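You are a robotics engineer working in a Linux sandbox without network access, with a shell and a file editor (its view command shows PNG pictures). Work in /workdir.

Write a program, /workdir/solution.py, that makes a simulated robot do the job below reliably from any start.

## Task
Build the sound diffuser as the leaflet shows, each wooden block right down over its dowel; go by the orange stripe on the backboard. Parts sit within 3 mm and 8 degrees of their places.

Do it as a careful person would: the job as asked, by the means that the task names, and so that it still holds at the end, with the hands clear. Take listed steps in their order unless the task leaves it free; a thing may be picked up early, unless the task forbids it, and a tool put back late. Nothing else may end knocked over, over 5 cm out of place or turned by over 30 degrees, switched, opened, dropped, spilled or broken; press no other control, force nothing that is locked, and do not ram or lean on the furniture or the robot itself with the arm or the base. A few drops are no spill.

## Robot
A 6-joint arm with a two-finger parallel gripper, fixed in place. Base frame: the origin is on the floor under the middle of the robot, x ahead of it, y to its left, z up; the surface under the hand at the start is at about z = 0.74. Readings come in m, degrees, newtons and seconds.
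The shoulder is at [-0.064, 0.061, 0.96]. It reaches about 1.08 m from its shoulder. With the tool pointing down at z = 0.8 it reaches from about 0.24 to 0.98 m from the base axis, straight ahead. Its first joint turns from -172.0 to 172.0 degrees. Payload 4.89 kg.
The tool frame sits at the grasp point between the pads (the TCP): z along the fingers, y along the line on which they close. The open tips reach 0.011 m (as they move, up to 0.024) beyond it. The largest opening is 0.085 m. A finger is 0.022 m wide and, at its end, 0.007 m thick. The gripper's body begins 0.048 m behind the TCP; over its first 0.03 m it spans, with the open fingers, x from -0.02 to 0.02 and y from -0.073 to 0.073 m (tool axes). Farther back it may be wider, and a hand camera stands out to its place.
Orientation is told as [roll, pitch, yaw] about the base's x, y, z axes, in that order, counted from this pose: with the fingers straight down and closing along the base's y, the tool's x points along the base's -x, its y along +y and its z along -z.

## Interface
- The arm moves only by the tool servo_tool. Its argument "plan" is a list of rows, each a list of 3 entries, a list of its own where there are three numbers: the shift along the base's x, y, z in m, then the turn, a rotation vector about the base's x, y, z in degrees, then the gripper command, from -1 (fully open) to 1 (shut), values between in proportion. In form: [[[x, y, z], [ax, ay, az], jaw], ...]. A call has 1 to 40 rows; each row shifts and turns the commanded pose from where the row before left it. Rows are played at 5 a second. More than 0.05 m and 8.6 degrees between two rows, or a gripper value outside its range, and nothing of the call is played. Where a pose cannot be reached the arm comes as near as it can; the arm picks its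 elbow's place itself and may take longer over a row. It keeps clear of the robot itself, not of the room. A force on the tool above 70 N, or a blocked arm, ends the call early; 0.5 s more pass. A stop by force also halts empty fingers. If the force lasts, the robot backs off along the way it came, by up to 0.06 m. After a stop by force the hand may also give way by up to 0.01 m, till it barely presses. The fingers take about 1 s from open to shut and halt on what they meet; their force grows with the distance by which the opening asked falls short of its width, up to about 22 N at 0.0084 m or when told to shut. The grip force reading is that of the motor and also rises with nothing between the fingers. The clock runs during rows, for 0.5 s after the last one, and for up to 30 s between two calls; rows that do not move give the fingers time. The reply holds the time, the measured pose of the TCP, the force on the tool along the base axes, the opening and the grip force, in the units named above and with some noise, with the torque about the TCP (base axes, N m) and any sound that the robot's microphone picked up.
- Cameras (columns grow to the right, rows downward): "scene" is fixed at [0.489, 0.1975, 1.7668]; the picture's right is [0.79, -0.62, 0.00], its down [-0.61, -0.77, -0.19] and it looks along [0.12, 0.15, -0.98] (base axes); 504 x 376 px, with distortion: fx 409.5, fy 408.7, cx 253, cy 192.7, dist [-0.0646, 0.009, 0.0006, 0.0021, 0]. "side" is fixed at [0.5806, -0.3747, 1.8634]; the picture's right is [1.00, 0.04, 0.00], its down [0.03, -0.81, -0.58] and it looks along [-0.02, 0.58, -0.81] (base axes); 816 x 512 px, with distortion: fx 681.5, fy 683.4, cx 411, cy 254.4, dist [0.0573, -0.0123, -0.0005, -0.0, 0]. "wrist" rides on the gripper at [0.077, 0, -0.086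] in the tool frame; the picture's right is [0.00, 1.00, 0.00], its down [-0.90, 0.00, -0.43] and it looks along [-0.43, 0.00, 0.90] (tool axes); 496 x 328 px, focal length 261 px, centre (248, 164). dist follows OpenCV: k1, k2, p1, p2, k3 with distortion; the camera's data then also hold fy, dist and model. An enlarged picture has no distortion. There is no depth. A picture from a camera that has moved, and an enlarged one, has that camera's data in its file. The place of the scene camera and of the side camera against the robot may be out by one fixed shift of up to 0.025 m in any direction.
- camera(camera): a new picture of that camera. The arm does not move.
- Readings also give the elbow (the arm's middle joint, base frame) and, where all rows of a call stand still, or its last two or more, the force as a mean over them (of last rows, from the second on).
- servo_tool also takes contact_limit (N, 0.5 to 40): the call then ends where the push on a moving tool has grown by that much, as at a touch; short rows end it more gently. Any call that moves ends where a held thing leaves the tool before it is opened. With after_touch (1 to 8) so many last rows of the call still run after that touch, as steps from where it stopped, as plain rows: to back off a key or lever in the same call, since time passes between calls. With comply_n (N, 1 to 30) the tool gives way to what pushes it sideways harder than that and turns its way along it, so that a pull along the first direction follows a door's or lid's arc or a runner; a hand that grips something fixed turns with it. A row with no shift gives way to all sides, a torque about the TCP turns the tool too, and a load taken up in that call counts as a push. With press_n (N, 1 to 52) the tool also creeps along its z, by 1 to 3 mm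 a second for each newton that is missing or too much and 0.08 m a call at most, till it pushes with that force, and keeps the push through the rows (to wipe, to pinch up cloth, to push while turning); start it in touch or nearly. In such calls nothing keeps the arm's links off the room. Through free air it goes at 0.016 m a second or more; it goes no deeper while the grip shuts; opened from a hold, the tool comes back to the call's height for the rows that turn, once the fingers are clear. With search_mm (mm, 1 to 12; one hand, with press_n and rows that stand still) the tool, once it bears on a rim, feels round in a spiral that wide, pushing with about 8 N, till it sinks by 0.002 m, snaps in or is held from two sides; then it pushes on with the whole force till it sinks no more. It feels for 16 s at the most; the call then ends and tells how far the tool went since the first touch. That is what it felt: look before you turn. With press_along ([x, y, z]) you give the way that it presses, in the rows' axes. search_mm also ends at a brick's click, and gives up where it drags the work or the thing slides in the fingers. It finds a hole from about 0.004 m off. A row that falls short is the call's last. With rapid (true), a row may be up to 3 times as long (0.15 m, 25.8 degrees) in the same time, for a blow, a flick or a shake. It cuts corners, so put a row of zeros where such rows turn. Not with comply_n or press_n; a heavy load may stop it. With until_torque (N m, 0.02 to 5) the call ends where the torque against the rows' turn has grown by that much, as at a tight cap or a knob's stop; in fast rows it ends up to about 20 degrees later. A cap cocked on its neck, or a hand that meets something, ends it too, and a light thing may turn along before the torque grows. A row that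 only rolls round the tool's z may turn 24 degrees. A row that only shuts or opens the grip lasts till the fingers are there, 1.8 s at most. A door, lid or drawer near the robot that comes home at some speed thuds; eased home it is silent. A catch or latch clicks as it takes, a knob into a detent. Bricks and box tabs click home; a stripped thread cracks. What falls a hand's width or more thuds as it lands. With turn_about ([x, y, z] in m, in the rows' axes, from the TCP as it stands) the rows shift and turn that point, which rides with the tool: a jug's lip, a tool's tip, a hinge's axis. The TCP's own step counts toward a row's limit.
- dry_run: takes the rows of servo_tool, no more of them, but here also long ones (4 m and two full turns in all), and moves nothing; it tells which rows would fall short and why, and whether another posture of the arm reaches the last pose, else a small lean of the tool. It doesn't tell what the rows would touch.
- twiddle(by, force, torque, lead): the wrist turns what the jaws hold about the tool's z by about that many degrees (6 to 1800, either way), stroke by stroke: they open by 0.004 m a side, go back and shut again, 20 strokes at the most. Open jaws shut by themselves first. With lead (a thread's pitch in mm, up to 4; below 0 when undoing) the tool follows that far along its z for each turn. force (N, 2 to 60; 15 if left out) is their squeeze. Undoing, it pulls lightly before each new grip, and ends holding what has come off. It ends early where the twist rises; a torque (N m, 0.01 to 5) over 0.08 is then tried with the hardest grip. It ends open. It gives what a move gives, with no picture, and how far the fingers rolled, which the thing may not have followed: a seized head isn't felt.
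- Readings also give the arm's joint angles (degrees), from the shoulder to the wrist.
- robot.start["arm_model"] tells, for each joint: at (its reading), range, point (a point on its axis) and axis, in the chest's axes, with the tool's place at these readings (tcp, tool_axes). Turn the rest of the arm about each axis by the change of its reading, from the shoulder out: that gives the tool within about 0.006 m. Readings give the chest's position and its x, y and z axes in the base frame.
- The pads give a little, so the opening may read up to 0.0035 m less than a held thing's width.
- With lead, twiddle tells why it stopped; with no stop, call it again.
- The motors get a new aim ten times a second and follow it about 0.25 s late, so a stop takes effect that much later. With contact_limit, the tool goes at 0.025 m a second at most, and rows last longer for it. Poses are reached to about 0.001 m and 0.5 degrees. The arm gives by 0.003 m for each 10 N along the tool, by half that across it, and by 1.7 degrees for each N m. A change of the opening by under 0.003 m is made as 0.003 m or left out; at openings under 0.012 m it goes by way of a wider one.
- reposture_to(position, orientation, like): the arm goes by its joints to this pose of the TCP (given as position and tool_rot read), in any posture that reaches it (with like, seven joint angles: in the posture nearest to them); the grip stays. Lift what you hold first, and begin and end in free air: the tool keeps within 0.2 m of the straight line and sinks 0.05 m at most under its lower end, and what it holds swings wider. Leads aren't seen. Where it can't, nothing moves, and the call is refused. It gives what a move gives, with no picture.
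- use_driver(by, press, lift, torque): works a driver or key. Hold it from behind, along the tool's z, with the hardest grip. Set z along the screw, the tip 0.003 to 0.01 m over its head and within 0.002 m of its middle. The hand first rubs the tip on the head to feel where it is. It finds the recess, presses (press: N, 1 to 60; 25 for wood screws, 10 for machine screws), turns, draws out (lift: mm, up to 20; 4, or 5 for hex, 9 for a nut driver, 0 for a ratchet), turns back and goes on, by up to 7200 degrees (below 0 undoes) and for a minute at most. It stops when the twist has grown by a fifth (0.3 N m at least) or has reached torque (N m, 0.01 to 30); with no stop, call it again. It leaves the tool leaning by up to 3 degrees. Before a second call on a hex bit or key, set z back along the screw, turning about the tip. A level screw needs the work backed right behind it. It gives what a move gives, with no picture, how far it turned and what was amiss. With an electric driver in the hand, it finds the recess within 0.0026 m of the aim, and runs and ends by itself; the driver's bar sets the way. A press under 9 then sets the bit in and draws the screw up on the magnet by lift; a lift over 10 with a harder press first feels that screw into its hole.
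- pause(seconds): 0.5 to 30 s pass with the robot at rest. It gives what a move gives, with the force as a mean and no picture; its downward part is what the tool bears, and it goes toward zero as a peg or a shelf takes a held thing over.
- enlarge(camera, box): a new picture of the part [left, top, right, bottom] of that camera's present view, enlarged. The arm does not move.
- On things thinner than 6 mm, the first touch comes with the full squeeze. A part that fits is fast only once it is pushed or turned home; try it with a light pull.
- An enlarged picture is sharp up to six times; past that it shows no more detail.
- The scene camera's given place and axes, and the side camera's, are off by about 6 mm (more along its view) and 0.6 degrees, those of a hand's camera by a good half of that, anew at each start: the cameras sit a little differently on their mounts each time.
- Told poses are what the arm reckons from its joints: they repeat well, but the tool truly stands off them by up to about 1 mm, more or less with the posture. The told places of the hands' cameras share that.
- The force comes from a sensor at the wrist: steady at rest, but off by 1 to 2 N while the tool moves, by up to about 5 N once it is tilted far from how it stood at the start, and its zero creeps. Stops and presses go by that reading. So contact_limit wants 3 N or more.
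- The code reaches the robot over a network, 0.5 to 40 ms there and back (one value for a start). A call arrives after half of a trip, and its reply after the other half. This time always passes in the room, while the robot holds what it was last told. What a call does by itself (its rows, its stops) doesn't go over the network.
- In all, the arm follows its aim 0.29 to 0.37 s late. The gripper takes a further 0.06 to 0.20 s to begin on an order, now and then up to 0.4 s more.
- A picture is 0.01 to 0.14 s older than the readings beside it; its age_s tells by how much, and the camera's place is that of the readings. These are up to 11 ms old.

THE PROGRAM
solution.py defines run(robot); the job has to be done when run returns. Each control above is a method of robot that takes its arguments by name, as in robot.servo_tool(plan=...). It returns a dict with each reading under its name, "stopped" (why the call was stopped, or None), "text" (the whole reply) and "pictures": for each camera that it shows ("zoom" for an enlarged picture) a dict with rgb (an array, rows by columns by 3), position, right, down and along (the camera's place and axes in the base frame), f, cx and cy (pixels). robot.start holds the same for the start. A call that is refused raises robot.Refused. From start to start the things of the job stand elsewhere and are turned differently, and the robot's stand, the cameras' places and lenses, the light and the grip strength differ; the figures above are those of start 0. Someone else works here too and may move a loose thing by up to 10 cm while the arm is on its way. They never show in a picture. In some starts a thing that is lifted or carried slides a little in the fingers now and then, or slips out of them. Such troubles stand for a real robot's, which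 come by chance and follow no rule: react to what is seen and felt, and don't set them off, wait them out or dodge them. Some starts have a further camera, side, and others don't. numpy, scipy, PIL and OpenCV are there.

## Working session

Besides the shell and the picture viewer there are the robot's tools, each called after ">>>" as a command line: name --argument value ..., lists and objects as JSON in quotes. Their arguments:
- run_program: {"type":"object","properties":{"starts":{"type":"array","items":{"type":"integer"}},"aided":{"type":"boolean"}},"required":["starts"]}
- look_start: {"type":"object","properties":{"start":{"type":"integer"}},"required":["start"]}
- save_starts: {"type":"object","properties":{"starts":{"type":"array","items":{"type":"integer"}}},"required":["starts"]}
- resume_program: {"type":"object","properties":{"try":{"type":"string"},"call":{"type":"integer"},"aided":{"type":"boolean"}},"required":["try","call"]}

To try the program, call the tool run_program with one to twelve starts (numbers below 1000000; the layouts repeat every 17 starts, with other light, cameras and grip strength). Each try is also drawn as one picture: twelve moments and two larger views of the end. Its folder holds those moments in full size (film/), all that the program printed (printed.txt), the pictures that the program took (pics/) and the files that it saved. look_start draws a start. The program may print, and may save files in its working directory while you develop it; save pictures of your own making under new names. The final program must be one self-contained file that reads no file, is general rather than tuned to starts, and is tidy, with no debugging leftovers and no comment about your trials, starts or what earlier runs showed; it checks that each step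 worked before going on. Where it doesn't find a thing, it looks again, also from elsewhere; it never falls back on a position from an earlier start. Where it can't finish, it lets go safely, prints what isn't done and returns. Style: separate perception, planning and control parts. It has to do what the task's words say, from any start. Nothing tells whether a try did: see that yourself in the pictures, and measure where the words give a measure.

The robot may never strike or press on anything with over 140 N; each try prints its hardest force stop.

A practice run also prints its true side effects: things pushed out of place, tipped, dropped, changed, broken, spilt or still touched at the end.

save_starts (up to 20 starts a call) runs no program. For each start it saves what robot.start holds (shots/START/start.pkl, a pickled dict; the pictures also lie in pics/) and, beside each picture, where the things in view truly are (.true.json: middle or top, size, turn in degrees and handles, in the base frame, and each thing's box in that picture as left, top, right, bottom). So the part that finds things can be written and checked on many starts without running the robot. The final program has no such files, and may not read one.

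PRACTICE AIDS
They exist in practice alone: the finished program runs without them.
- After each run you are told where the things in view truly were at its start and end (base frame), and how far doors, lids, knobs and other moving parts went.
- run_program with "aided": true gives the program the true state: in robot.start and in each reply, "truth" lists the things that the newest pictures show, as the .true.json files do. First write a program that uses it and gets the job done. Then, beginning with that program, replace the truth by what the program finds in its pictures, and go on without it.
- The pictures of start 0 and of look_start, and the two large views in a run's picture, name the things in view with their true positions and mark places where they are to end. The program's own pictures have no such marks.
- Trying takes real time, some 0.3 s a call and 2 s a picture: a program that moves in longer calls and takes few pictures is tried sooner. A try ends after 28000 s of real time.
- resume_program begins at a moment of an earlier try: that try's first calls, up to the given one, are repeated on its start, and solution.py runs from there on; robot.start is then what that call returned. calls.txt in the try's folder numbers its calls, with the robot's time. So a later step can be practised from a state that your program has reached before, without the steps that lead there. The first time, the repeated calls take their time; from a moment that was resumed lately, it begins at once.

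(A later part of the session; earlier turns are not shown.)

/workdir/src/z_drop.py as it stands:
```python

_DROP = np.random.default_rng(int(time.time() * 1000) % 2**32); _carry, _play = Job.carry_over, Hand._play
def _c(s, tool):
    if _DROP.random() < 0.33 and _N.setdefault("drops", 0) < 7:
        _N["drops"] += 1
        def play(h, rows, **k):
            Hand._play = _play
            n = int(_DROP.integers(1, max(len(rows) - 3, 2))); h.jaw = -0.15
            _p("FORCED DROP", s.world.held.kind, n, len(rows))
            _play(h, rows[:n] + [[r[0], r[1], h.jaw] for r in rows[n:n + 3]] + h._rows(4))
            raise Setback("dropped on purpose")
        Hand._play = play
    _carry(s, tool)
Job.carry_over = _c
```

View /workdir/v/m.png

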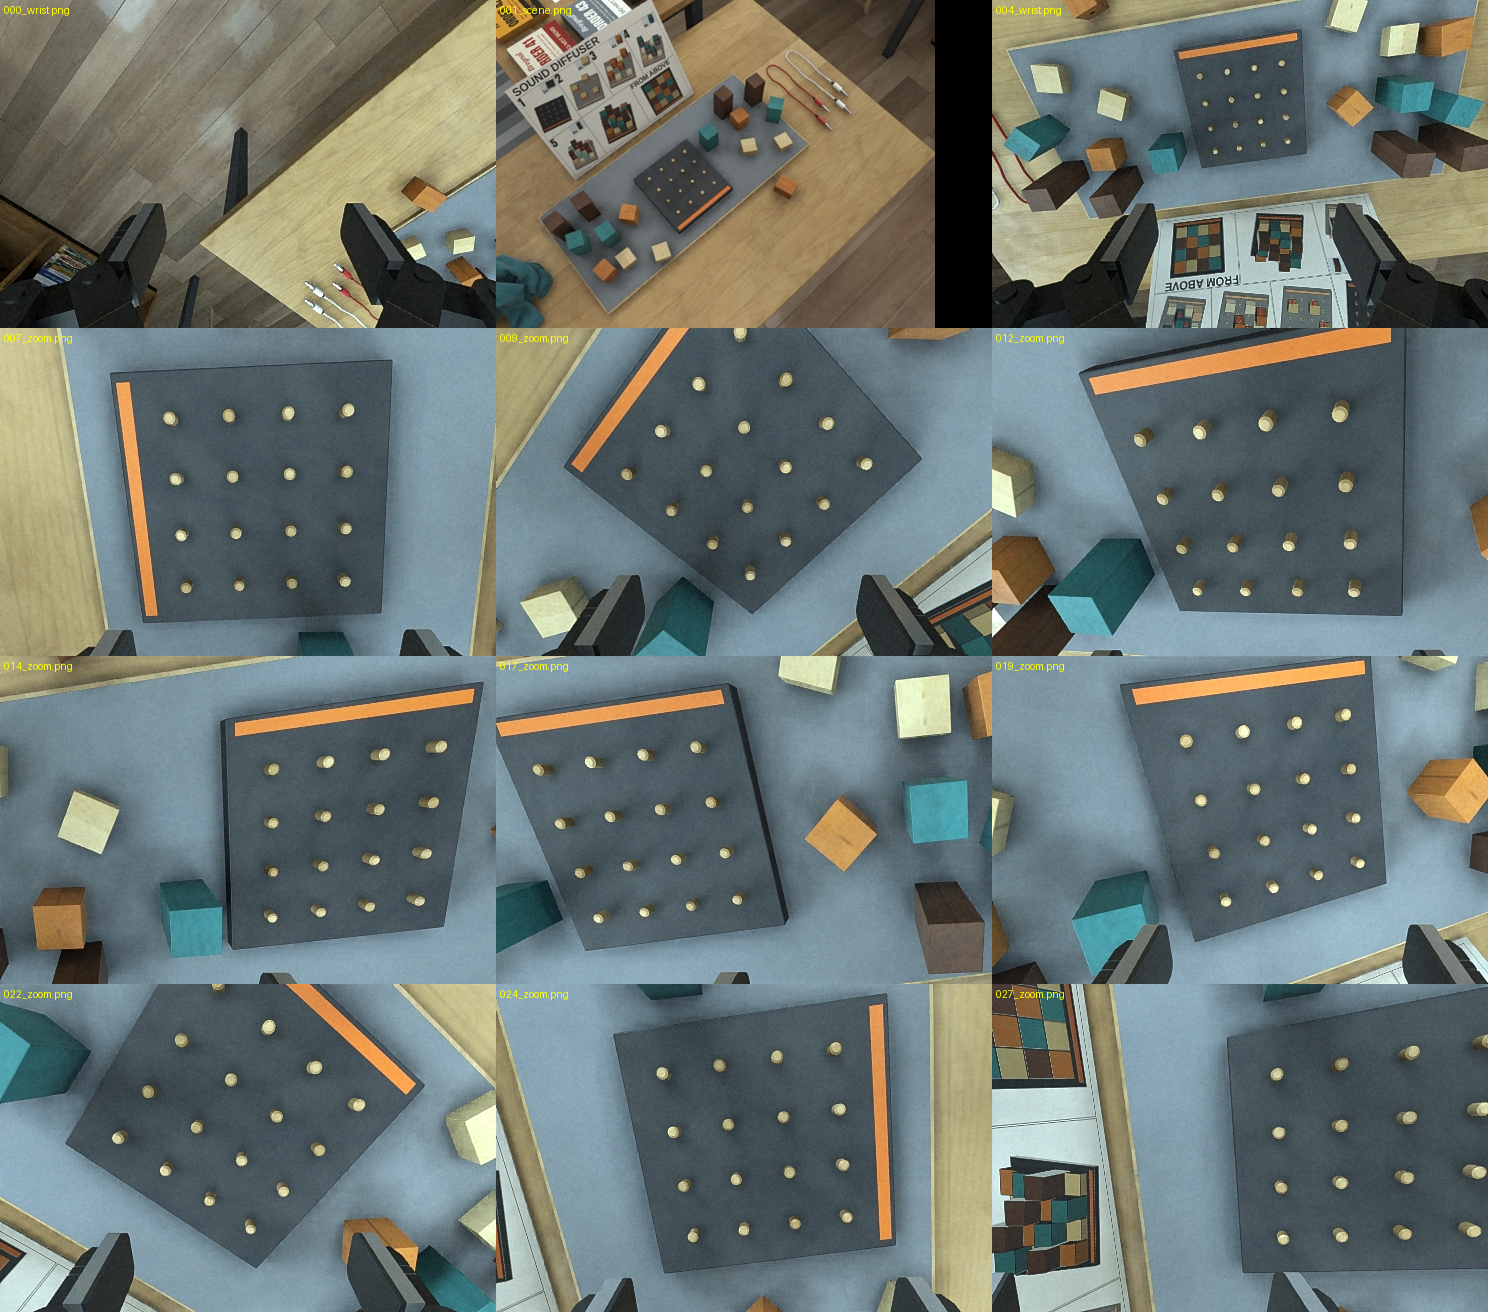

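```bash
cd /workdir; cat build.sh; wc -l src/*.py; cat src/a_geometry.py src/b_vision.py
```

```text
#!/bin/bash
# ./build.sh [dbg|drop]
cd /workdir; cat src/[a-y]_*.py > lib.py
case "$1" in
 dbg) cat lib.py src/z_debug.py > solution.py;;
 drop) cat lib.py src/z_debug.py src/z_drop.py > solution.py;;
 *) grep -v 'DEBUG(' lib.py > solution.py;;
esac
python3 -m py_compile solution.py
   282 src/a_geometry.py
   358 src/b_vision.py
   140 src/c_find.py
    72 src/d_leaflet.py
   210 src/e_blocks.py
   158 src/f_eyes.py
   439 src/g_planning.py
    77 src/h_control.py
   352 src/i_job.py
    76 src/z_debug.py
    14 src/z_drop.py
  2178 total
"""Builds the sound diffuser: reads the leaflet's plan and sets each block over its dowel.

Parts: known sizes, geometry, perception, planning, control and the job itself.
Lengths are in metres, angles in degrees, poses are 4 x 4 matrices in the base frame.
"""
import contextlib
import copy
import functools
import itertools
from dataclasses import dataclass, field

import cv2
import numpy as np
from scipy.optimize import least_squares
from scipy.spatial.transform import Rotation

# ======================================================================================
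# Known sizes
# ======================================================================================

KINDS = ("cream", "orange", "teal", "brown")  # in the order of the leaflet's steps
HEIGHT = {"cream": 0.025, "orange": 0.050, "teal": 0.075, "brown": 0.100}
SIDE = 0.038
HOLE_RADIUS = 0.0045

# The backboard's frame lies in its top face, amid the dowels, with the stripe toward -y.
PITCH = 0.040
DOWEL_RADIUS, DOWEL_HEIGHT, DOWEL_CHAMFER = 0.004, 0.012, 0.001
SLAB_LOW, SLAB_HIGH = (-0.092, -0.100, -0.018), (0.092, 0.092, 0.0)
STRIPE_LOW, STRIPE_HIGH = (-0.0859, -0.0967, 0.0), (0.0859, -0.087, 0.0004)
CELLS = tuple(itertools.product(range(4), range(4)))  # (column, row from the stripe)
MAT_THICKNESS = 0.011
MAT_RIM = 0.009
PLAN_SCALE = 0.533  # of the leaflet's view from above
SHEET_LOW, SHEET_HIGH = (-0.344, -0.074, -0.030), (0.092, 0.240, 0.003)  # round that view
TABLE_Z = 0.74

CAMERA_PLACE = np.array([0.077, 0.0, -0.086])  # the wrist camera in the tool frame
CAMERA_SIGHT = np.array([-0.26, 0.0, 0.966])  # amid the part of its view that the fingers leave free
FULL_OPENING = 0.085


# ======================================================================================
# Geometry
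# ======================================================================================

UP = np.array([0.0, 0.0, 1.0])
FINGERS_DOWN = np.diag([-1.0, 1.0, -1.0])
CORNERS = np.array(list(itertools.product((-1.0, 1.0), repeat=3)))


def unit(vectors):
    return vectors / (np.linalg.norm(vectors, axis=-1, keepdims=True) + 1e-12)


def turn(vector):
    """Rotation matrices of rotation vectors."""
    return Rotation.from_rotvec(vector, degrees=True).as_matrix()


def turn_vector(matrix):
    return Rotation.from_matrix(matrix).as_rotvec(degrees=True)


def angle_between(a, b):
    return float(np.degrees(np.arccos(np.clip(unit(a) @ unit(b), -1, 1))))


def heading(vector):
    return float(np.degrees(np.arctan2(vector[1], vector[0])))


def level_direction(angle):
    return np.array([np.cos(np.radians(angle)), np.sin(np.radians(angle)), 0.0])


def wrap(angle, period=360.0):
    return (angle + period / 2) % period - period / 2


def make_pose(position=(0, 0, 0), axes=np.eye(3)):
    pose = np.eye(4)
    pose[:3, :3], pose[:3, 3] = axes, position
    return pose


def inverse(pose):
    return make_pose(-pose[:3, :3].T @ pose[:3, 3], pose[:3, :3].T)


def carry(pose, points):
    """Points of the pose's own frame, told in the outer frame."""
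    return np.asarray(points) @ pose[:3, :3].T + pose[:3, 3]


def shifted(pose, shift):
    return make_pose(pose[:3, 3] + shift, pose[:3, :3])


def nudged(pose, shift, rotation):
    """The pose shifted, and turned about its own origin, both in the outer axes."""
    return make_pose(pose[:3, 3] + shift, turn(rotation) @ pose[:3, :3])


def distance(a, b):
    return float(np.linalg.norm(a[:3, 3] - b[:3, 3]))


def is_near(a, b, shift, angle):
    return distance(a, b) < shift and np.linalg.norm(turn_vector(a[:3, :3] @ b[:3, :3].T)) < angle


def tool_axes(yaw, pitch=0.0, roll=0.0):
    return Rotation.from_euler("ZYX", [yaw, pitch, roll], degrees=True).as_matrix() @ FINGERS_DOWN


@dataclass
class Box:
    pose: np.ndarray
    half: np.ndarray

    @staticmethod
    def between(low, high):
        low, high = np.array(low, float), np.array(high, float)
        return Box(make_pose((low + high) / 2), np.abs(high - low) / 2)

    def moved(self, pose):
        return Box(pose @ self.pose, self.half)

    def grown(self, margin):
        return Box(self.pose, self.half + margin)

    def corners(self):
        return carry(self.pose, CORNERS * self.half)

    def entry(self, origin, rays):
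        """For rays from one origin: the multiple of each at which it enters the box."""
        start = carry(inverse(self.pose), origin)
        local = rays @ self.pose[:3, :3]
        local[np.abs(local) < 1e-9] = 1e-9
        middle, spread = -start / local, self.half / np.abs(local)
        enter, leave = (middle - spread).max(-1), (middle + spread).min(-1)
        return np.where((enter < leave) & (leave > 0), enter, np.inf)


def gaps(poses, halves, obstacles):
    """Least gap between the boxes (poses, halves) and each obstacle, by separating axes."""
    other_poses = np.array([box.pose for box in obstacles])
    other_halves = np.array([box.half for box in obstacles])
    offsets = poses[:, None, :3, 3] - other_poses[None, :, :3, 3]
    outside = np.abs(np.einsum("nmi,mij->nmj", offsets, other_poses[:, :3, :3])) - other_halves
    gap = np.linalg.norm(np.maximum(outside, 0), axis=2) - np.linalg.norm(halves, axis=1)[:, None]
    n, m = np.nonzero(gap < 0.03)
    mine, theirs = poses[n, :3, :3], other_poses[m, :3, :3]
    a, b = mine.transpose(0, 2, 1), theirs.transpose(0, 2, 1)
    crossed = np.cross(a[:, :, None], b[:, None]).reshape(-1, 9, 3)
    axes = np.concatenate([a, b, crossed], axis=1)
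    sound = np.linalg.norm(axes, axis=2) > 1e-3
    axes = unit(axes)
    apart = (np.abs(axes @ offsets[n, m][:, :, None]) - np.abs(axes @ mine) @ halves[n][:, :, None]
             - np.abs(axes @ theirs) @ other_halves[m][:, :, None])[..., 0]
    gap[n, m] = np.maximum(gap[n, m], np.where(sound, apart, -np.inf).max(1, initial=-np.inf))
    return gap.min(0)


def tip_reach(opening):
    """How far the finger tips stand beyond the TCP."""
    return float(np.interp(opening, [0.0, 0.038, 0.056, 0.085], [0.024, 0.0225, 0.0195, 0.011]))


@functools.lru_cache(maxsize=None)
def finger_boxes(opening):
    """Pads first, then the links behind them, in the tool frame."""
    tip, inner = tip_reach(opening), opening / 2
    parts = [(0.011, inner, inner + 0.0075, 0.0, 0.038),
             (0.008, inner + 0.007, inner + 0.0145, 0.006, 0.040),
             (0.014, inner, inner + 0.035, 0.038, 0.058),
             (0.019, inner, max(0.066, inner + 0.035), 0.054, 0.082),
             (0.020, inner - 0.010, 0.076, 0.080, 0.112)]
    return [Box.between((-x, side * y0, tip - back), (x, side * y1, tip - front))
            for x, y0, y1, front, back in parts for side in (-1, 1)]


@functools.lru_cache(maxsize=None)
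def hand_boxes(opening):
    """Fingers, palm, body, plug and camera, in the tool frame."""
    return finger_boxes(opening) + [
        Box.between((-0.019, -0.030, -0.090), (0.019, 0.030, tip_reach(opening) - 0.046)),
        Box.between((-0.039, -0.039, -0.200), (0.039, 0.039, -0.088)),
        Box.between((-0.058, -0.016, -0.130), (-0.033, 0.016, -0.086)),
        Box.between((0.039, -0.015, -0.125), (0.101, 0.015, -0.084))]


def block_half(kind):
    return np.array([SIDE, SIDE, HEIGHT[kind]]) / 2


def cell_place(cell):
    return np.array([(cell[0] - 1.5) * PITCH, (cell[1] - 1.5) * PITCH, 0.0])


def seat_pose(cell, kind):
    """A block right down over its dowel, in the backboard's frame."""
    return make_pose(cell_place(cell) + UP * HEIGHT[kind] / 2)


@dataclass(eq=False)
class Block:
    """The frame lies in the block's middle; the hole is in the face toward -z."""
    kind: str
    pose: np.ndarray
    hole_known: bool = False

    def moved(self, pose):
        return Block(self.kind, pose @ self.pose, self.hole_known)

    @property
    def box(self):
        return Box(self.pose, block_half(self.kind))

    @property
    def centre(self):
        return self.pose[:3, 3]

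    @property
    def foot(self):
        return carry(self.pose, -UP * HEIGHT[self.kind] / 2)

    @property
    def tilt(self):
        return angle_between(self.pose[:3, 2], UP)


@dataclass
class World:
    """What the robot believes about the things on the table."""
    board: np.ndarray = None
    plan: dict = field(default_factory=dict)  # the kind that belongs in each cell
    seated: dict = field(default_factory=dict)  # the kind that is in each filled cell
    loose: list = field(default_factory=list)
    vacated: list = field(default_factory=list)  # poses at which a close look showed no block
    held: Block = None  # in the tool frame
    leaflet: Box = None
    mat: Box = None

    @property
    def mat_z(self):
        return self.board[2, 3] + SLAB_LOW[2]

    @property
    def table_z(self):
        return self.mat_z - MAT_THICKNESS

    def open_cells(self, kind):
        return [cell for cell in CELLS if self.plan[cell] == kind and cell not in self.seated]

    def missing(self, kind):
        """How many blocks of a kind are not accounted for."""
        at_hand = self.loose + [self.held] * (self.held is not None)
        return max(0, len(self.open_cells(kind)) - sum(block.kind == kind for block in at_hand))

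    def seat(self, cell):
        return Block(self.plan[cell], self.board @ seat_pose(cell, self.plan[cell]))

    def slab(self):
        return Box.between(SLAB_LOW, SLAB_HIGH).moved(self.board)

    def block_boxes(self, but=None):
        """All loose and seated blocks, but for one block or one cell."""
        return ([block.box for block in self.loose if block is not but]
                + [self.seat(cell).box for cell in self.seated if cell != but])

    def screens(self, but=None):
        """What may hide a block."""
        return self.block_boxes(but) + [self.slab()] + [self.leaflet] * (self.leaflet is not None)

    def obstacles(self, but=None):
        half = np.array([DOWEL_RADIUS, DOWEL_RADIUS, DOWEL_HEIGHT / 2])
        dowels = [Box(self.board @ make_pose(cell_place(cell) + UP * half[2]), half)
                  for cell in CELLS if cell not in self.seated and cell != but]
        table = Box.between((-2, -2, 0), (2, 2, self.table_z))
        return self.screens(but) + dowels + [table] + [self.mat] * (self.mat is not None)

# ======================================================================================
# Perception: pictures, models and fitting
# ======================================================================================

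# Hue (degrees) and saturation in the plane of log(R/G), log(B/G):
# hue, its tolerance, then the saturation's ramp up and ramp down.
COLOURS = {
    "cream": (-66.0, 14.0, (0.10, 0.18, 0.48, 0.62)),
    "cream top": (-67.0, 14.0, (0.10, 0.18, 0.36, 0.43)),
    "orange": (-53.0, 11.0, (0.45, 0.60, 2.50, 3.00)),
    "teal": (184.0, 22.0, (0.10, 0.22, 2.50, 3.00)),
    "brown": (-35.0, 14.0, (0.08, 0.17, 0.70, 0.90)),
    "wood": (-62.0, 14.0, (0.12, 0.22, 0.62, 0.80)),
    "grey": (0.0, 1e6, (-1.0, -0.5, 0.11, 0.18)),
}
LOG_FLOOR = 6.0
WIDE_WINDOWS, NARROW_WINDOWS = (0.003, 0.002, 0.0015, 0.001, 0.001), (0.001, 0.001, 0.0007)


def blurred(image, sigma):
    return cv2.GaussianBlur(image, (0, 0), sigma)


def box_blurred(image, width):
    return cv2.blur(image, (int(width) // 2 * 2 + 1,) * 2)


def lookup(image, pixels):
    """The image's values at continuous pixel coordinates of any shape (..., 2)."""
    flat = (pixels.reshape(-1, 2) - 0.5).astype(np.float32)
    width = 1024
    padded = np.zeros((len(flat) + width - len(flat) % width, 2), np.float32)
    padded[:len(flat)] = flat
    values = cv2.remap(image, padded.reshape(-1, width, 2), None, cv2.INTER_LINEAR,
                       borderMode=cv2.BORDER_REPLICATE)
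    return values.reshape(len(padded), -1)[:len(flat)].reshape(pixels.shape[:-1] + image.shape[2:])


def log_chroma(rgb):
    logs = np.log(rgb + LOG_FLOOR)
    return np.stack([logs[..., 0] - logs[..., 1], logs[..., 2] - logs[..., 1]], -1)


def colour_likeness(chroma, burnt, name):
    """From 0 to 1; where the red channel is burnt out, the true red may be any higher."""
    hue, tolerance, ramp = COLOURS[name]
    red, blue = chroma[..., 0], chroma[..., 1]
    if name in ("cream", "cream top", "orange", "wood"):
        red = np.where(burnt, np.maximum(red, blue / np.tan(np.radians(hue))), red)
    off = wrap(np.degrees(np.arctan2(blue, red)) - hue) / tolerance
    strength = np.interp(np.hypot(red, blue), ramp, [0, 1, 1, 0])
    return (strength / (1 + off ** 4)).astype(np.float32)


class Picture:
    """One camera picture with its geometry, and maps that are worked out on demand."""

    def __init__(self, shot, hand=(), cast=(0.0, 0.0)):
        self.rgb = np.asarray(shot["rgb"], np.float32)
        self.size = np.array(self.rgb.shape[1::-1])
        axes = Rotation.from_matrix(np.array([shot["right"], shot["down"], shot["along"]]).T)
        self.pose = make_pose(shot["position"], axes.as_matrix())
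        self.focal = np.array([shot["f"], shot.get("fy", shot["f"])], float)
        self.centre = np.array([shot["cx"], shot["cy"]], float)
        self.radial = list(shot["dist"][:2]) if "dist" in shot else None
        self.hand = list(hand)
        self.cast = np.array(cast, np.float32)
        self._maps = {}

    @property
    def position(self):
        return self.pose[:3, 3]

    def moved(self, pose):
        """The same picture, told in another frame."""
        other = copy.copy(self)
        other.pose, other.hand = pose @ self.pose, [box.moved(pose) for box in self.hand]
        return other

    def project(self, points):
        """Pixels and depths of points."""
        local = (points - self.position) @ self.pose[:3, :3]
        flat = local[..., :2] / np.maximum(local[..., 2:], 1e-3)
        if self.radial:
            r2 = np.minimum((flat ** 2).sum(-1, keepdims=True), 1.5)
            flat = flat * (1 + self.radial[0] * r2 + self.radial[1] * r2 ** 2)
        return flat * self.focal + self.centre, local[..., 2]

    def rays(self, pixels):
        """Rays of unit depth through pixels, leaving out the lens's distortion."""
        flat = (np.asarray(pixels, float) - self.centre) / self.focal
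        return np.concatenate([flat, np.ones_like(flat[..., :1])], -1) @ self.pose[:3, :3].T

    def contains(self, pixels, margin=3.0):
        return ((pixels > margin) & (pixels < self.size - margin)).all(-1)

    def scale_at(self, point):
        """Pixels per metre."""
        return self.focal[0] / max(float(self.project(point)[1]), 0.05)

    def shows(self, points, screens=()):
        """Which points lie in the picture and behind neither the hand nor a screen."""
        pixels, depth = self.project(points)
        seen = self.contains(pixels) & (depth > 0.03)
        for box in self.hand + list(screens):
            seen &= box.entry(self.position, points - self.position) > 0.995
        return seen

    def depth_map(self, screens):
        """Depth of the hand and the screens, at half the picture's resolution."""
        depth = np.full(self.size[::-1] // 2, 9.0, np.float32)
        for box in self.hand + list(screens):
            pixels, depths = self.project(box.corners())
            low = np.clip(pixels.min(0) // 2, 0, self.size // 2).astype(int)
            high = np.clip(pixels.max(0) // 2 + 1, 0, self.size // 2).astype(int)
            if depths.max() > 0.01 and (high > low).all():
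                grid = np.stack(np.meshgrid(*map(np.arange, low, high)), -1) * 2 + 1.0
                part = depth[low[1]:high[1], low[0]:high[0]]
                np.minimum(part, box.entry(self.position, self.rays(grid)), out=part)
        return depth

    def open_to_view(self, depth_map, pixels, depth):
        cells = np.clip(pixels // 2, 0, self.size // 2 - 1).astype(np.intp)
        return self.contains(pixels) & (depth < depth_map[cells[..., 1], cells[..., 0]] + 0.002)

    def set_cast(self, cast):
        self.cast = np.array(cast, np.float32)
        self._maps = {key: value for key, value in self._maps.items()
                      if key != "chroma" and key not in COLOURS}

    def _cached(self, key, make):
        if key not in self._maps:
            self._maps[key] = make()
        return self._maps[key]

    def chroma(self):
        return self._cached("chroma", lambda: log_chroma(blurred(self.rgb, 1.0)) - self.cast)

    def brightness(self):
        return self._cached("brightness",
                            lambda: np.log(blurred(self.rgb, 0.8).mean(2) + LOG_FLOOR))

    def colour(self, name):
        return self._cached(name, lambda: colour_likeness(self.chroma(), self.rgb[..., 0] > 245, name))

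    def _thin_edges(self):
        logs = np.log(blurred(self.rgb, 1.1) + 2 * LOG_FLOOR)
        dx, dy = cv2.Sobel(logs, -1, 1, 0) / 8, cv2.Sobel(logs, -1, 0, 1) / 8
        xx, yy, xy = (dx * dx).mean(2), (dy * dy).mean(2), (dx * dy).mean(2)
        double = np.arctan2(2 * xy, xx - yy)
        slope = np.sqrt(np.hypot(xx - yy, 2 * xy))
        across = np.stack([np.cos(double / 2), np.sin(double / 2)], -1)
        grid = np.stack(np.meshgrid(*map(np.arange, self.size)), -1) + 0.5
        ridge = (slope >= lookup(slope, grid + across * 0.8)) & (slope > lookup(slope, grid - across * 0.8))
        weight = ridge * slope ** 2 / (slope ** 2 + 0.012 ** 2)
        return np.stack([weight * np.cos(double), weight * np.sin(double)], -1).astype(np.float32)

    def edges(self, sigma):
        """Edge directions as doubled angles, spread so that a clear straight edge gives 1."""
        sigma = 2 ** (round(2 * np.log2(max(sigma, 1.0))) / 2)
        thin = self._cached("thin", self._thin_edges)
        return self._cached(sigma, lambda: blurred(thin, sigma) * np.float32(sigma * 2.5))


@dataclass
class Model:
    """Points on a thing's edges and coloured patches, in its own frame."""
    points: np.ndarray
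    tangents: np.ndarray
    sides: np.ndarray  # two normals a point; it shows where one of them faces the camera
    weights: np.ndarray
    patches: np.ndarray
    normals: np.ndarray
    colours: np.ndarray

    def __add__(self, other):
        return Model(*map(np.concatenate, zip(vars(self).values(), vars(other).values())))


def box_model(box, colour, spacing, top_only=False, weight=1.0):
    edges, patches, axes = [], [], np.eye(3)
    for along, (i, j) in ((0, (1, 2)), (1, (0, 2)), (2, (0, 1))):
        count = max(2, int(round(2 * box.half[along] / spacing)))
        for a, b in itertools.product((-1, 1), repeat=2):
            if top_only and (j != 2 or b < 0):
                continue
            for t in (np.arange(count) + 0.5) / count * 1.8 - 0.9:
                place = (axes[along] * t + axes[i] * a + axes[j] * b) * box.half
                edges.append((place, axes[along], (axes[i] * a, axes[j] * b)))
        for side in (-1, 1):
            if top_only and (along != 2 or side < 0):
                continue
            for a, b in itertools.product((-0.55, 0.55), repeat=2):
                place = (axes[along] * side + axes[i] * a + axes[j] * b) * box.half
                patches.append((place, axes[along] * side))
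    points, tangents, sides = map(np.array, zip(*edges))
    places, normals = map(np.array, zip(*patches))
    turned = box.pose[:3, :3].T
    return Model(carry(box.pose, points), tangents @ turned, sides @ turned,
                 np.full(len(points), weight), carry(box.pose, places), normals @ turned,
                 np.array([colour] * len(places)))


def block_model(kind, spacing):
    return box_model(Box(make_pose(), block_half(kind)), kind, spacing)


def dowel_model(cell):
    """The rim's far half, which stands out against the dark backboard."""
    outward = np.array([level_direction(a) for a in range(0, 360, 36)])
    top = cell_place(cell) + UP * DOWEL_HEIGHT
    facing = unit(0.12 * UP - outward)
    return Model(top + outward * DOWEL_RADIUS - UP * DOWEL_CHAMFER, np.cross(UP, outward),
                 np.stack([facing, facing], 1), np.full(len(outward), 0.5),
                 top[None], UP[None], np.array(["wood"]))


def board_model(seated, fine, dowel_rims):
    spacing = 0.008 if fine else 0.03
    slab = box_model(Box.between(SLAB_LOW, SLAB_HIGH), "grey", spacing, top_only=True)
    slab.patches = np.array([[x, y, 0] for x in (-0.086, 0.086) for y in (-0.04, 0.06)])
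    stripe = box_model(Box.between(STRIPE_LOW, STRIPE_HIGH), "orange", spacing, top_only=True)
    model = slab + stripe
    for cell in CELLS:
        if cell in seated:
            box = Box(seat_pose(cell, seated[cell]), block_half(seated[cell]))
            part = box_model(box, seated[cell], spacing, top_only=not fine, weight=0.4)
        else:
            part = dowel_model(cell)
            part.weights *= dowel_rims
        model = model + part
    return model


class Matcher:
    """Rates many poses of one model against some pictures at once."""

    def __init__(self, model, pictures, screens=()):
        self.model = model
        self.views = [(picture, picture.depth_map(screens)) for picture in pictures]

    def rate(self, poses, tolerance):
        """For each pose: how well the edges fit, how well the colours, and how much shows."""
        model = self.model
        axes = poses[:, :3, :3].transpose(0, 2, 1).astype(np.float32)
        places = poses[:, None, :3, 3].astype(np.float32)
        points, patches = model.points @ axes + places, model.patches @ axes + places
        ahead = points + 0.001 * (model.tangents @ axes)
        middle = np.median(places[:, 0], axis=0)
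        sums = np.zeros((5, len(poses)))
        for picture, depth_map in self.views:
            eye = np.einsum("nij,nj->ni", axes, picture.position - places[:, 0])
            reach = np.linalg.norm(eye, axis=1, keepdims=True)
            a, b = [(eye @ model.sides[:, k].T - (model.sides[:, k] * model.points).sum(1)) / reach
                    for k in (0, 1)]
            pixels, depth = picture.project(points)
            step = picture.project(ahead)[0] - pixels
            length = np.linalg.norm(step, axis=-1) + 1e-9
            scale = picture.scale_at(middle)
            weight = (np.maximum(a, b) > 0.05) * model.weights * length / (0.001 * scale)
            whole = weight.sum(1) + 1e-9
            weight = weight * picture.open_to_view(depth_map, pixels, depth)
            field_ = lookup(picture.edges(tolerance * scale), pixels)
            x, y = step[..., 0] / length, step[..., 1] / length
            fit = np.clip(field_[..., 0] * (y * y - x * x) - field_[..., 1] * 2 * x * y, 0, 1)
            sums[0] += (weight * fit).sum(1) / whole
            sums[1] += weight.sum(1) / whole

            pixels, depth = picture.project(patches)
            facing = (eye @ model.normals.T - (model.normals * model.patches).sum(1)) / reach
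            weight = np.maximum(facing - 0.1, 0) * picture.open_to_view(depth_map, pixels, depth)
            for name in set(model.colours):
                mine = model.colours == name
                sums[2] += (weight[:, mine] * lookup(picture.colour(name), pixels[:, mine])).sum(1)
            sums[3] += weight.sum(1)
        return sums[0] / (sums[1] + 0.005), sums[2] / (sums[3] + 0.05), sums[1]

    def merit(self, poses, tolerance):
        edges, colour, shown = self.rate(poses, tolerance)
        enough = np.minimum(1.0, shown / (0.35 * min(len(self.views), 3)))
        return edges * (0.15 + 0.85 * colour) * enough

    def search(self, poses, shake, tolerances, rng, count=700, keep=50):
        """Anneals a population; shake holds the spreads of shift and turn per tolerance."""
        for tolerance in tolerances:
            merits = np.concatenate([self.merit(part, tolerance) for part in
                                     np.array_split(poses, 1 + len(poses) // 1500)])
            best = poses[np.argsort(-merits)[:keep]]
            poses = best[np.arange(count) % len(best)].copy()
            noise = rng.normal(size=(count, 6)) * shake * tolerance * rng.uniform(0.3, 1.2, (count, 1))
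            noise[:len(best)] = 0
            poses[:, :3, 3] += noise[:, :3]
            poses[:, :3, :3] = turn(noise[:, 3:]) @ poses[:, :3, :3]
        return best


def measure_edges(picture, model, pose, screens, window):
    """Finds the model's edges within a window: model points, image normals, pixels, weights."""
    points = carry(pose, model.points)
    view = unit(carry(inverse(pose), picture.position) - model.points)
    facing = np.einsum("nki,ni->nk", model.sides, view)
    sliver = (facing.min(1) > -0.04) & (facing.min(1) < max(0.04, window / min(HEIGHT.values())))
    use = (facing.max(1) > 0.08) & ~sliver & (model.weights > 0)
    use[use] = picture.shows(points[use], screens)
    pixels = picture.project(points[use])[0]
    tangent = unit(picture.project(points[use] + 0.001 * model.tangents[use] @ pose[:3, :3].T)[0] - pixels)
    normal = tangent[:, ::-1] * [1, -1]
    scale = picture.scale_at(pose[:3, 3])
    reach = max(window * scale, 1.5)
    offsets = np.arange(-np.ceil(reach) - 2, np.ceil(reach) + 2.1, 0.5)
    taps = np.linspace(-1, 1, 5) * max(0.001 * scale, 1.0)
    grid = (pixels[:, None, None] + offsets[None, :, None, None] * normal[:, None, None]
            + taps[None, None, :, None] * tangent[:, None, None])
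    profile = lookup(picture.rgb, grid).mean(2)
    slope = np.linalg.norm(profile[:, 4:] - profile[:, :-4], axis=2) / np.sqrt(3)
    contrast = slope / (profile[:, 2:-2].mean(2) + 2 * LOG_FLOOR)
    offsets = offsets[2:-2]
    peak = np.zeros_like(slope, bool)
    peak[:, 1:-1] = (slope[:, 1:-1] >= slope[:, :-2]) & (slope[:, 1:-1] > slope[:, 2:])
    strength = peak * contrast / (contrast + 0.06)
    best = np.argmax(strength * np.exp(-0.5 * (offsets / reach) ** 2), axis=1).clip(1, len(offsets) - 2)
    rows = np.arange(len(best))
    before, at, after = slope[rows, best - 1], slope[rows, best], slope[rows, best + 1]
    fine = np.clip(0.25 * (after - before) / np.maximum(2 * at - before - after, 1e-6), -0.25, 0.25)
    found = pixels + (offsets[best] + fine)[:, None] * normal
    return model.points[use], normal, found, strength[rows, best] * model.weights[use]


def refine(model, pose, pictures, screens=(), windows=WIDE_WINDOWS, stiffness=(1e-3,) * 6):
    """Draws the pose onto the pictures' edges.

    stiffness holds it to where it began, along and about the base axes, in units of one
    edge point for a millimetre or a degree.
    """
    units = np.array([0.001] * 3 + [1.0] * 3)
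    total = np.zeros(6)
    for window in windows:
        found = [(picture, measure_edges(picture, model, pose, screens, window)) for picture in pictures]
        for _ in range(3):
            normal_matrix = np.diag(stiffness) + 0.01 * np.eye(6)
            pull = -np.array(stiffness) * total
            for picture, (own, normal, pixels, weight) in found:
                points = carry(pose, own)
                projected, depth = picture.project(points)
                miss = ((pixels - projected) * normal).sum(1) * depth / picture.focal[0]
                flat = (projected - picture.centre) / picture.focal
                way = np.c_[normal, -(normal * flat).sum(1)] @ picture.pose[:3, :3].T
                rows = np.c_[way, np.radians(np.cross(points - pose[:3, 3], way)) * 1000]
                slack = max(0.35 * window, 0.5 / picture.scale_at(pose[:3, 3]))
                weight = weight / (1 + (miss / slack) ** 2)
                normal_matrix = normal_matrix + (rows * weight[:, None]).T @ rows
                pull = pull + (rows * weight[:, None]).T @ (miss * 1000)
            step = np.linalg.solve(normal_matrix, pull)
            total += step
            pose = nudged(pose, (step * units)[:3], step[3:])
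    return pose
```

```bash
cd /workdir; cat src/c_find.py src/d_leaflet.py
```

```text
# ======================================================================================
# Perception: the backboard, the mat and the camera's mount
# ======================================================================================

LEVEL = (1e-3, 1e-3, 1e-3, 1e4, 1e4, 1e-3)
LEVEL_AT_HEIGHT = (1e-3, 1e-3, 1e4, 1e4, 1e4, 1e-3)


def search_board(pictures, seated, guess, spread, swing, rng, height_known=True, screens=()):
    """The best pose within spread and swing of a guess, with its merit."""
    count = int(np.clip((spread / 0.005) ** 2 * swing / 2, 600, 20000))
    poses = np.repeat(guess[None], count, 0)
    poses[1:, :2, 3] += rng.uniform(-spread, spread, (count - 1, 2))
    poses[1:, :3, :3] = turn(rng.uniform(-swing, swing, (count - 1, 1)) * UP) @ guess[:3, :3]
    shake = np.array([1, 1, 0 if height_known else 1, 0, 0, 600.0])
    matcher = Matcher(board_model(seated, fine=False, dowel_rims=False), pictures, screens)
    best = matcher.search(poses, shake, (0.005, 0.004, 0.003, 0.002, 0.001), rng, 400, 30)[0]
    return track_board(pictures, seated, best, height_known, screens)


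def track_board(pictures, seated, guess, height_known=True, screens=()):
    """The pose close to a guess, with its merit."""
    close = min(picture.scale_at(guess[:3, 3]) for picture in pictures) > 900
    model = board_model(seated, fine=True, dowel_rims=close)
    screens = list(screens) + [Box(guess @ seat_pose(cell, kind), block_half(kind) - 0.0003)
                               for cell, kind in seated.items()]
    pose = refine(model, guess, pictures, screens, stiffness=LEVEL_AT_HEIGHT if height_known else LEVEL)
    edges, colour, shown = Matcher(model, pictures, screens).rate(pose[None], 0.0012 if seated else 0.0008)
    return pose, float(edges[0] * (0.3 + 0.7 * colour[0]) * min(1.0, shown[0] / 0.04))


def level_grid(centre, half, step):
    """Points of a level square grid, rows along y."""
    ticks = np.arange(-half, half, step)
    x, y = np.meshgrid(ticks, ticks)
    return np.stack([x, y, np.zeros_like(x)], -1) + centre


def peaks(image, count, radius, floor):
    """Row and column of the highest spots of a map that lie a radius apart."""
    image, found = image.astype(np.float32), []
    while len(found) < count and image.max() > floor:
        row, column = np.unravel_index(np.argmax(image), image.shape)
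        found.append((row, column))
        cv2.circle(image, (int(column), int(row)), int(radius), floor, -1)
    return found


def spot_board(picture, rng):
    """Looks for the bare backboard anywhere in a picture, starting from dark grey patches."""
    height = TABLE_Z + MAT_THICKNESS - SLAB_LOW[2]
    ray = picture.rays(picture.size / 2)
    grid = level_grid(picture.position + ray * (height - picture.position[2]) / ray[2], 0.7, 0.004)
    pixels = picture.project(grid)[0]
    light = np.clip(lookup(picture.brightness(), pixels), 3.6, None)
    dark = cv2.blur(light, (75, 75)) - cv2.blur(light, (43, 43))
    chroma = lookup(picture.chroma(), pixels) + picture.cast
    grey = (np.linalg.norm(chroma, axis=2) < 0.25) & picture.contains(pixels)
    best = (None, 0.0)
    for row, column in peaks(dark * cv2.blur(np.float32(grey), (43, 43)), 8, 18, 0.01):
        patch = chroma[max(row - 15, 0):row + 15, max(column - 15, 0):column + 15]
        picture.set_cast(np.median(patch, axis=(0, 1)))
        found = search_board([picture], {}, make_pose(grid[row, column]), 0.025, 180, rng, False)
        if found[1] > best[1] and abs(found[0][2, 3] - height) < 0.06:
            best = found
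        if best[1] > 0.55:
            break
    return best


def fit_mount(pictures, poses):
    """The wrist camera's true place against its told one, and the backboard's pose.

    Each picture comes with the backboard's pose as that picture alone has it.
    """
    model = board_model({}, fine=True, dowel_rims=True)
    found = []
    for picture, pose in zip(pictures, poses):
        pose = refine(model, pose, [picture], windows=(0.0015, 0.001, 0.001))
        found.append((picture, *measure_edges(picture, model, pose, (), 0.001)))

    def unpack(values):
        return (make_pose(values[:3] * 0.001, turn(values[3:6])),
                nudged(poses[0], values[6:9] * 0.001, UP * values[9]))

    def misses(values):
        mount, board = unpack(values)
        parts = [values[:3] / 5, values[3:6] / 0.5]
        for picture, own, normal, pixels, weight in found:
            points = carry(picture.pose @ inverse(mount) @ inverse(picture.pose) @ board, own)
            parts.append(((picture.project(points)[0] - pixels) * normal).sum(1) * np.sqrt(weight))
        return np.concatenate(parts)

    result = least_squares(misses, np.zeros(10), loss="soft_l1", f_scale=0.7)
    return (*unpack(result.x), float(np.median(np.abs(result.fun))))


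def colour_cast(pictures, board):
    """The camera's cast, from the grey mat round the backboard."""
    ring = np.array([[x, y, SLAB_LOW[2]] for x in np.linspace(-0.115, 0.115, 12) for y in (-0.115, 0.11)])
    points = carry(board, np.concatenate([ring, ring[:, [1, 0, 2]]]))
    chroma = np.concatenate([
        lookup(picture.chroma(), picture.project(points[picture.shows(points)])[0]) + picture.cast
        for picture in pictures])
    return np.median(chroma[np.linalg.norm(chroma, axis=1) < 0.22], axis=0)



def find_mat(pictures, world):
    """The rectangle round the backboard that holds the most grey and the least wood."""
    step, half = 0.004, 0.56
    grid = level_grid(np.r_[world.board[:2, 3], world.mat_z], half, step)
    total, count = np.zeros((2, *grid.shape[:2]), np.float32)
    for picture in pictures:
        pixels, depth = picture.project(grid)
        seen = picture.open_to_view(picture.depth_map(world.screens()), pixels, depth)
        total += seen * lookup(picture.colour("grey") - picture.colour("wood"), pixels)
        count += seen
    evidence = total / (count + 0.1) - 0.1
    middle = len(grid) // 2

    def best_span(line):
        low = middle - np.argmax(np.cumsum(line[middle::-1]))
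        return low, middle + np.argmax(np.cumsum(line[middle:])) + 1

    def best_rectangle(yaw):
        spin = cv2.getRotationMatrix2D((middle, middle), yaw, 1.0)
        turned = cv2.warpAffine(evidence, spin, evidence.shape, borderValue=-0.1)
        rows = (middle - 32, middle + 32)
        for _ in range(3):
            columns = best_span(np.maximum(turned[slice(*rows)].sum(0), known_grey))
            rows = best_span(np.maximum(turned[:, slice(*columns)].sum(1), known_grey))
        return turned[slice(*rows), slice(*columns)].sum(), yaw, columns, rows

    known_grey = np.where(np.abs(np.arange(len(grid)) - middle) * step < SLAB_HIGH[0], 1.0, -np.inf)
    _, yaw, columns, rows = max(map(best_rectangle, np.arange(0.0, 90.0, 1.0)))
    low, high = (np.array([columns, rows]).T - middle - 0.5) * step
    mat = Box.between((*(low - MAT_RIM), -MAT_THICKNESS), (*(high + MAT_RIM), 0.0))
    return mat.moved(make_pose(grid[middle, middle], turn(UP * yaw)))

# ======================================================================================
# Perception: the leaflet
# ======================================================================================

# Printed colours against the paper: log(R/G), log(B/G) and log brightness.
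INKS = {"cream": (0.10, -0.27, -0.25), "orange": (0.48, -0.62, -0.60),
        "teal": (-0.55, -0.02, -0.70), "brown": (0.33, -0.20, -1.15)}
PLAN_CORNERS = np.array([[SLAB_LOW[0], SLAB_LOW[1]], [SLAB_LOW[0], SLAB_HIGH[1]],
                         [SLAB_HIGH[0], SLAB_HIGH[1]], [SLAB_HIGH[0], SLAB_LOW[1]]], np.float32)


@dataclass
class Reading:
    """The leaflet's view from above, as one picture shows it."""
    plan: dict
    doubt: float
    pose: np.ndarray  # of the printed backboard


def dark_quadrangles(picture):
    """Outlines of dark four-sided patches, clockwise as seen."""
    grey = blurred(picture.rgb.max(2), 0.7)
    for level in np.percentile(grey, 97) * np.array([0.3, 0.38, 0.46, 0.55, 0.65]):
        for width in (1, 3):
            mask = cv2.morphologyEx(np.uint8(grey < level), cv2.MORPH_OPEN, np.ones((width, width)))
            for contour in cv2.findContours(mask, cv2.RETR_LIST, cv2.CHAIN_APPROX_SIMPLE)[0]:
                hull = cv2.convexHull(contour, clockwise=False)
                area = cv2.contourArea(hull)
                corners = cv2.approxPolyDP(hull, 0.025 * cv2.arcLength(hull, True), True)
                if area > 1500 and len(corners) == 4 and cv2.contourArea(corners) > 0.9 * area:
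                    yield corners[:, 0].astype(np.float32) + 0.5


def decode_plan(picture, corners):
    """The plan within corners that begin at the stripe's left end, with how doubtful it is."""
    homography = cv2.getPerspectiveTransform(PLAN_CORNERS, corners)

    def colours(points):
        points = np.array(points, np.float32)
        pixels = cv2.perspectiveTransform(points.reshape(-1, 1, 2), homography).reshape(points.shape)
        rgb = lookup(picture.rgb, pixels)
        return np.concatenate([log_chroma(rgb), np.log(rgb[..., 1:2] + LOG_FLOOR)], -1)

    paper = np.median(colours([(x, y) for x in (-0.104, 0.104) for y in (-0.06, 0, 0.06)]), axis=0)
    spots = np.array(list(itertools.product((-0.009, 0, 0.009), repeat=2)))
    cells = colours([cell_place(cell)[:2] + spots for cell in CELLS]) - paper
    stripe = colours([[(x, y) for y in (-0.094, -0.092, -0.09)] for x in (-0.06, -0.02, 0.02, 0.06)])
    redness = ((stripe - paper)[..., 0] - (stripe - paper)[..., 1]).max(1).min()
    inks = np.array([INKS[kind] for kind in KINDS])
    misses = np.linalg.norm((cells[:, :, None] - inks) * [1, 1, 0.4], axis=3)
    misses = np.percentile(misses, 75, axis=1)
    ranked = np.sort(misses, axis=1)
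    plan = {cell: KINDS[k] for cell, k in zip(CELLS, misses.argmin(1))}
    sound = redness > 0.45 and len(set(plan.values())) > 2
    return plan, float((ranked[:, 0] / ranked[:, 1]).max()) if sound else np.inf


def read_leaflet(picture):
    """The least doubtful reading of the view from above, or None."""
    found = [(*decode_plan(picture, corners), corners) for outline in dark_quadrangles(picture)
             for corners in (np.roll(outline, k, axis=0) for k in range(4))]
    plan, doubt, corners = min(found, key=lambda item: item[1], default=(None, np.inf, None))
    if doubt > 0.7:
        return None
    printed = np.c_[PLAN_CORNERS * PLAN_SCALE, np.zeros(4)]
    flat = np.ascontiguousarray((corners - picture.centre) / picture.focal)
    _, rotations, places, _ = cv2.solvePnPGeneric(printed, flat, np.eye(3), None, flags=cv2.SOLVEPNP_IPPE)
    poses = [picture.pose @ make_pose(place.ravel(), cv2.Rodrigues(rotation)[0])
             for rotation, place in zip(rotations, places)]
    return Reading(plan, doubt, min(poses, key=lambda pose: abs(pose[2, 0]) - 0.3 * pose[2, 1]))
```

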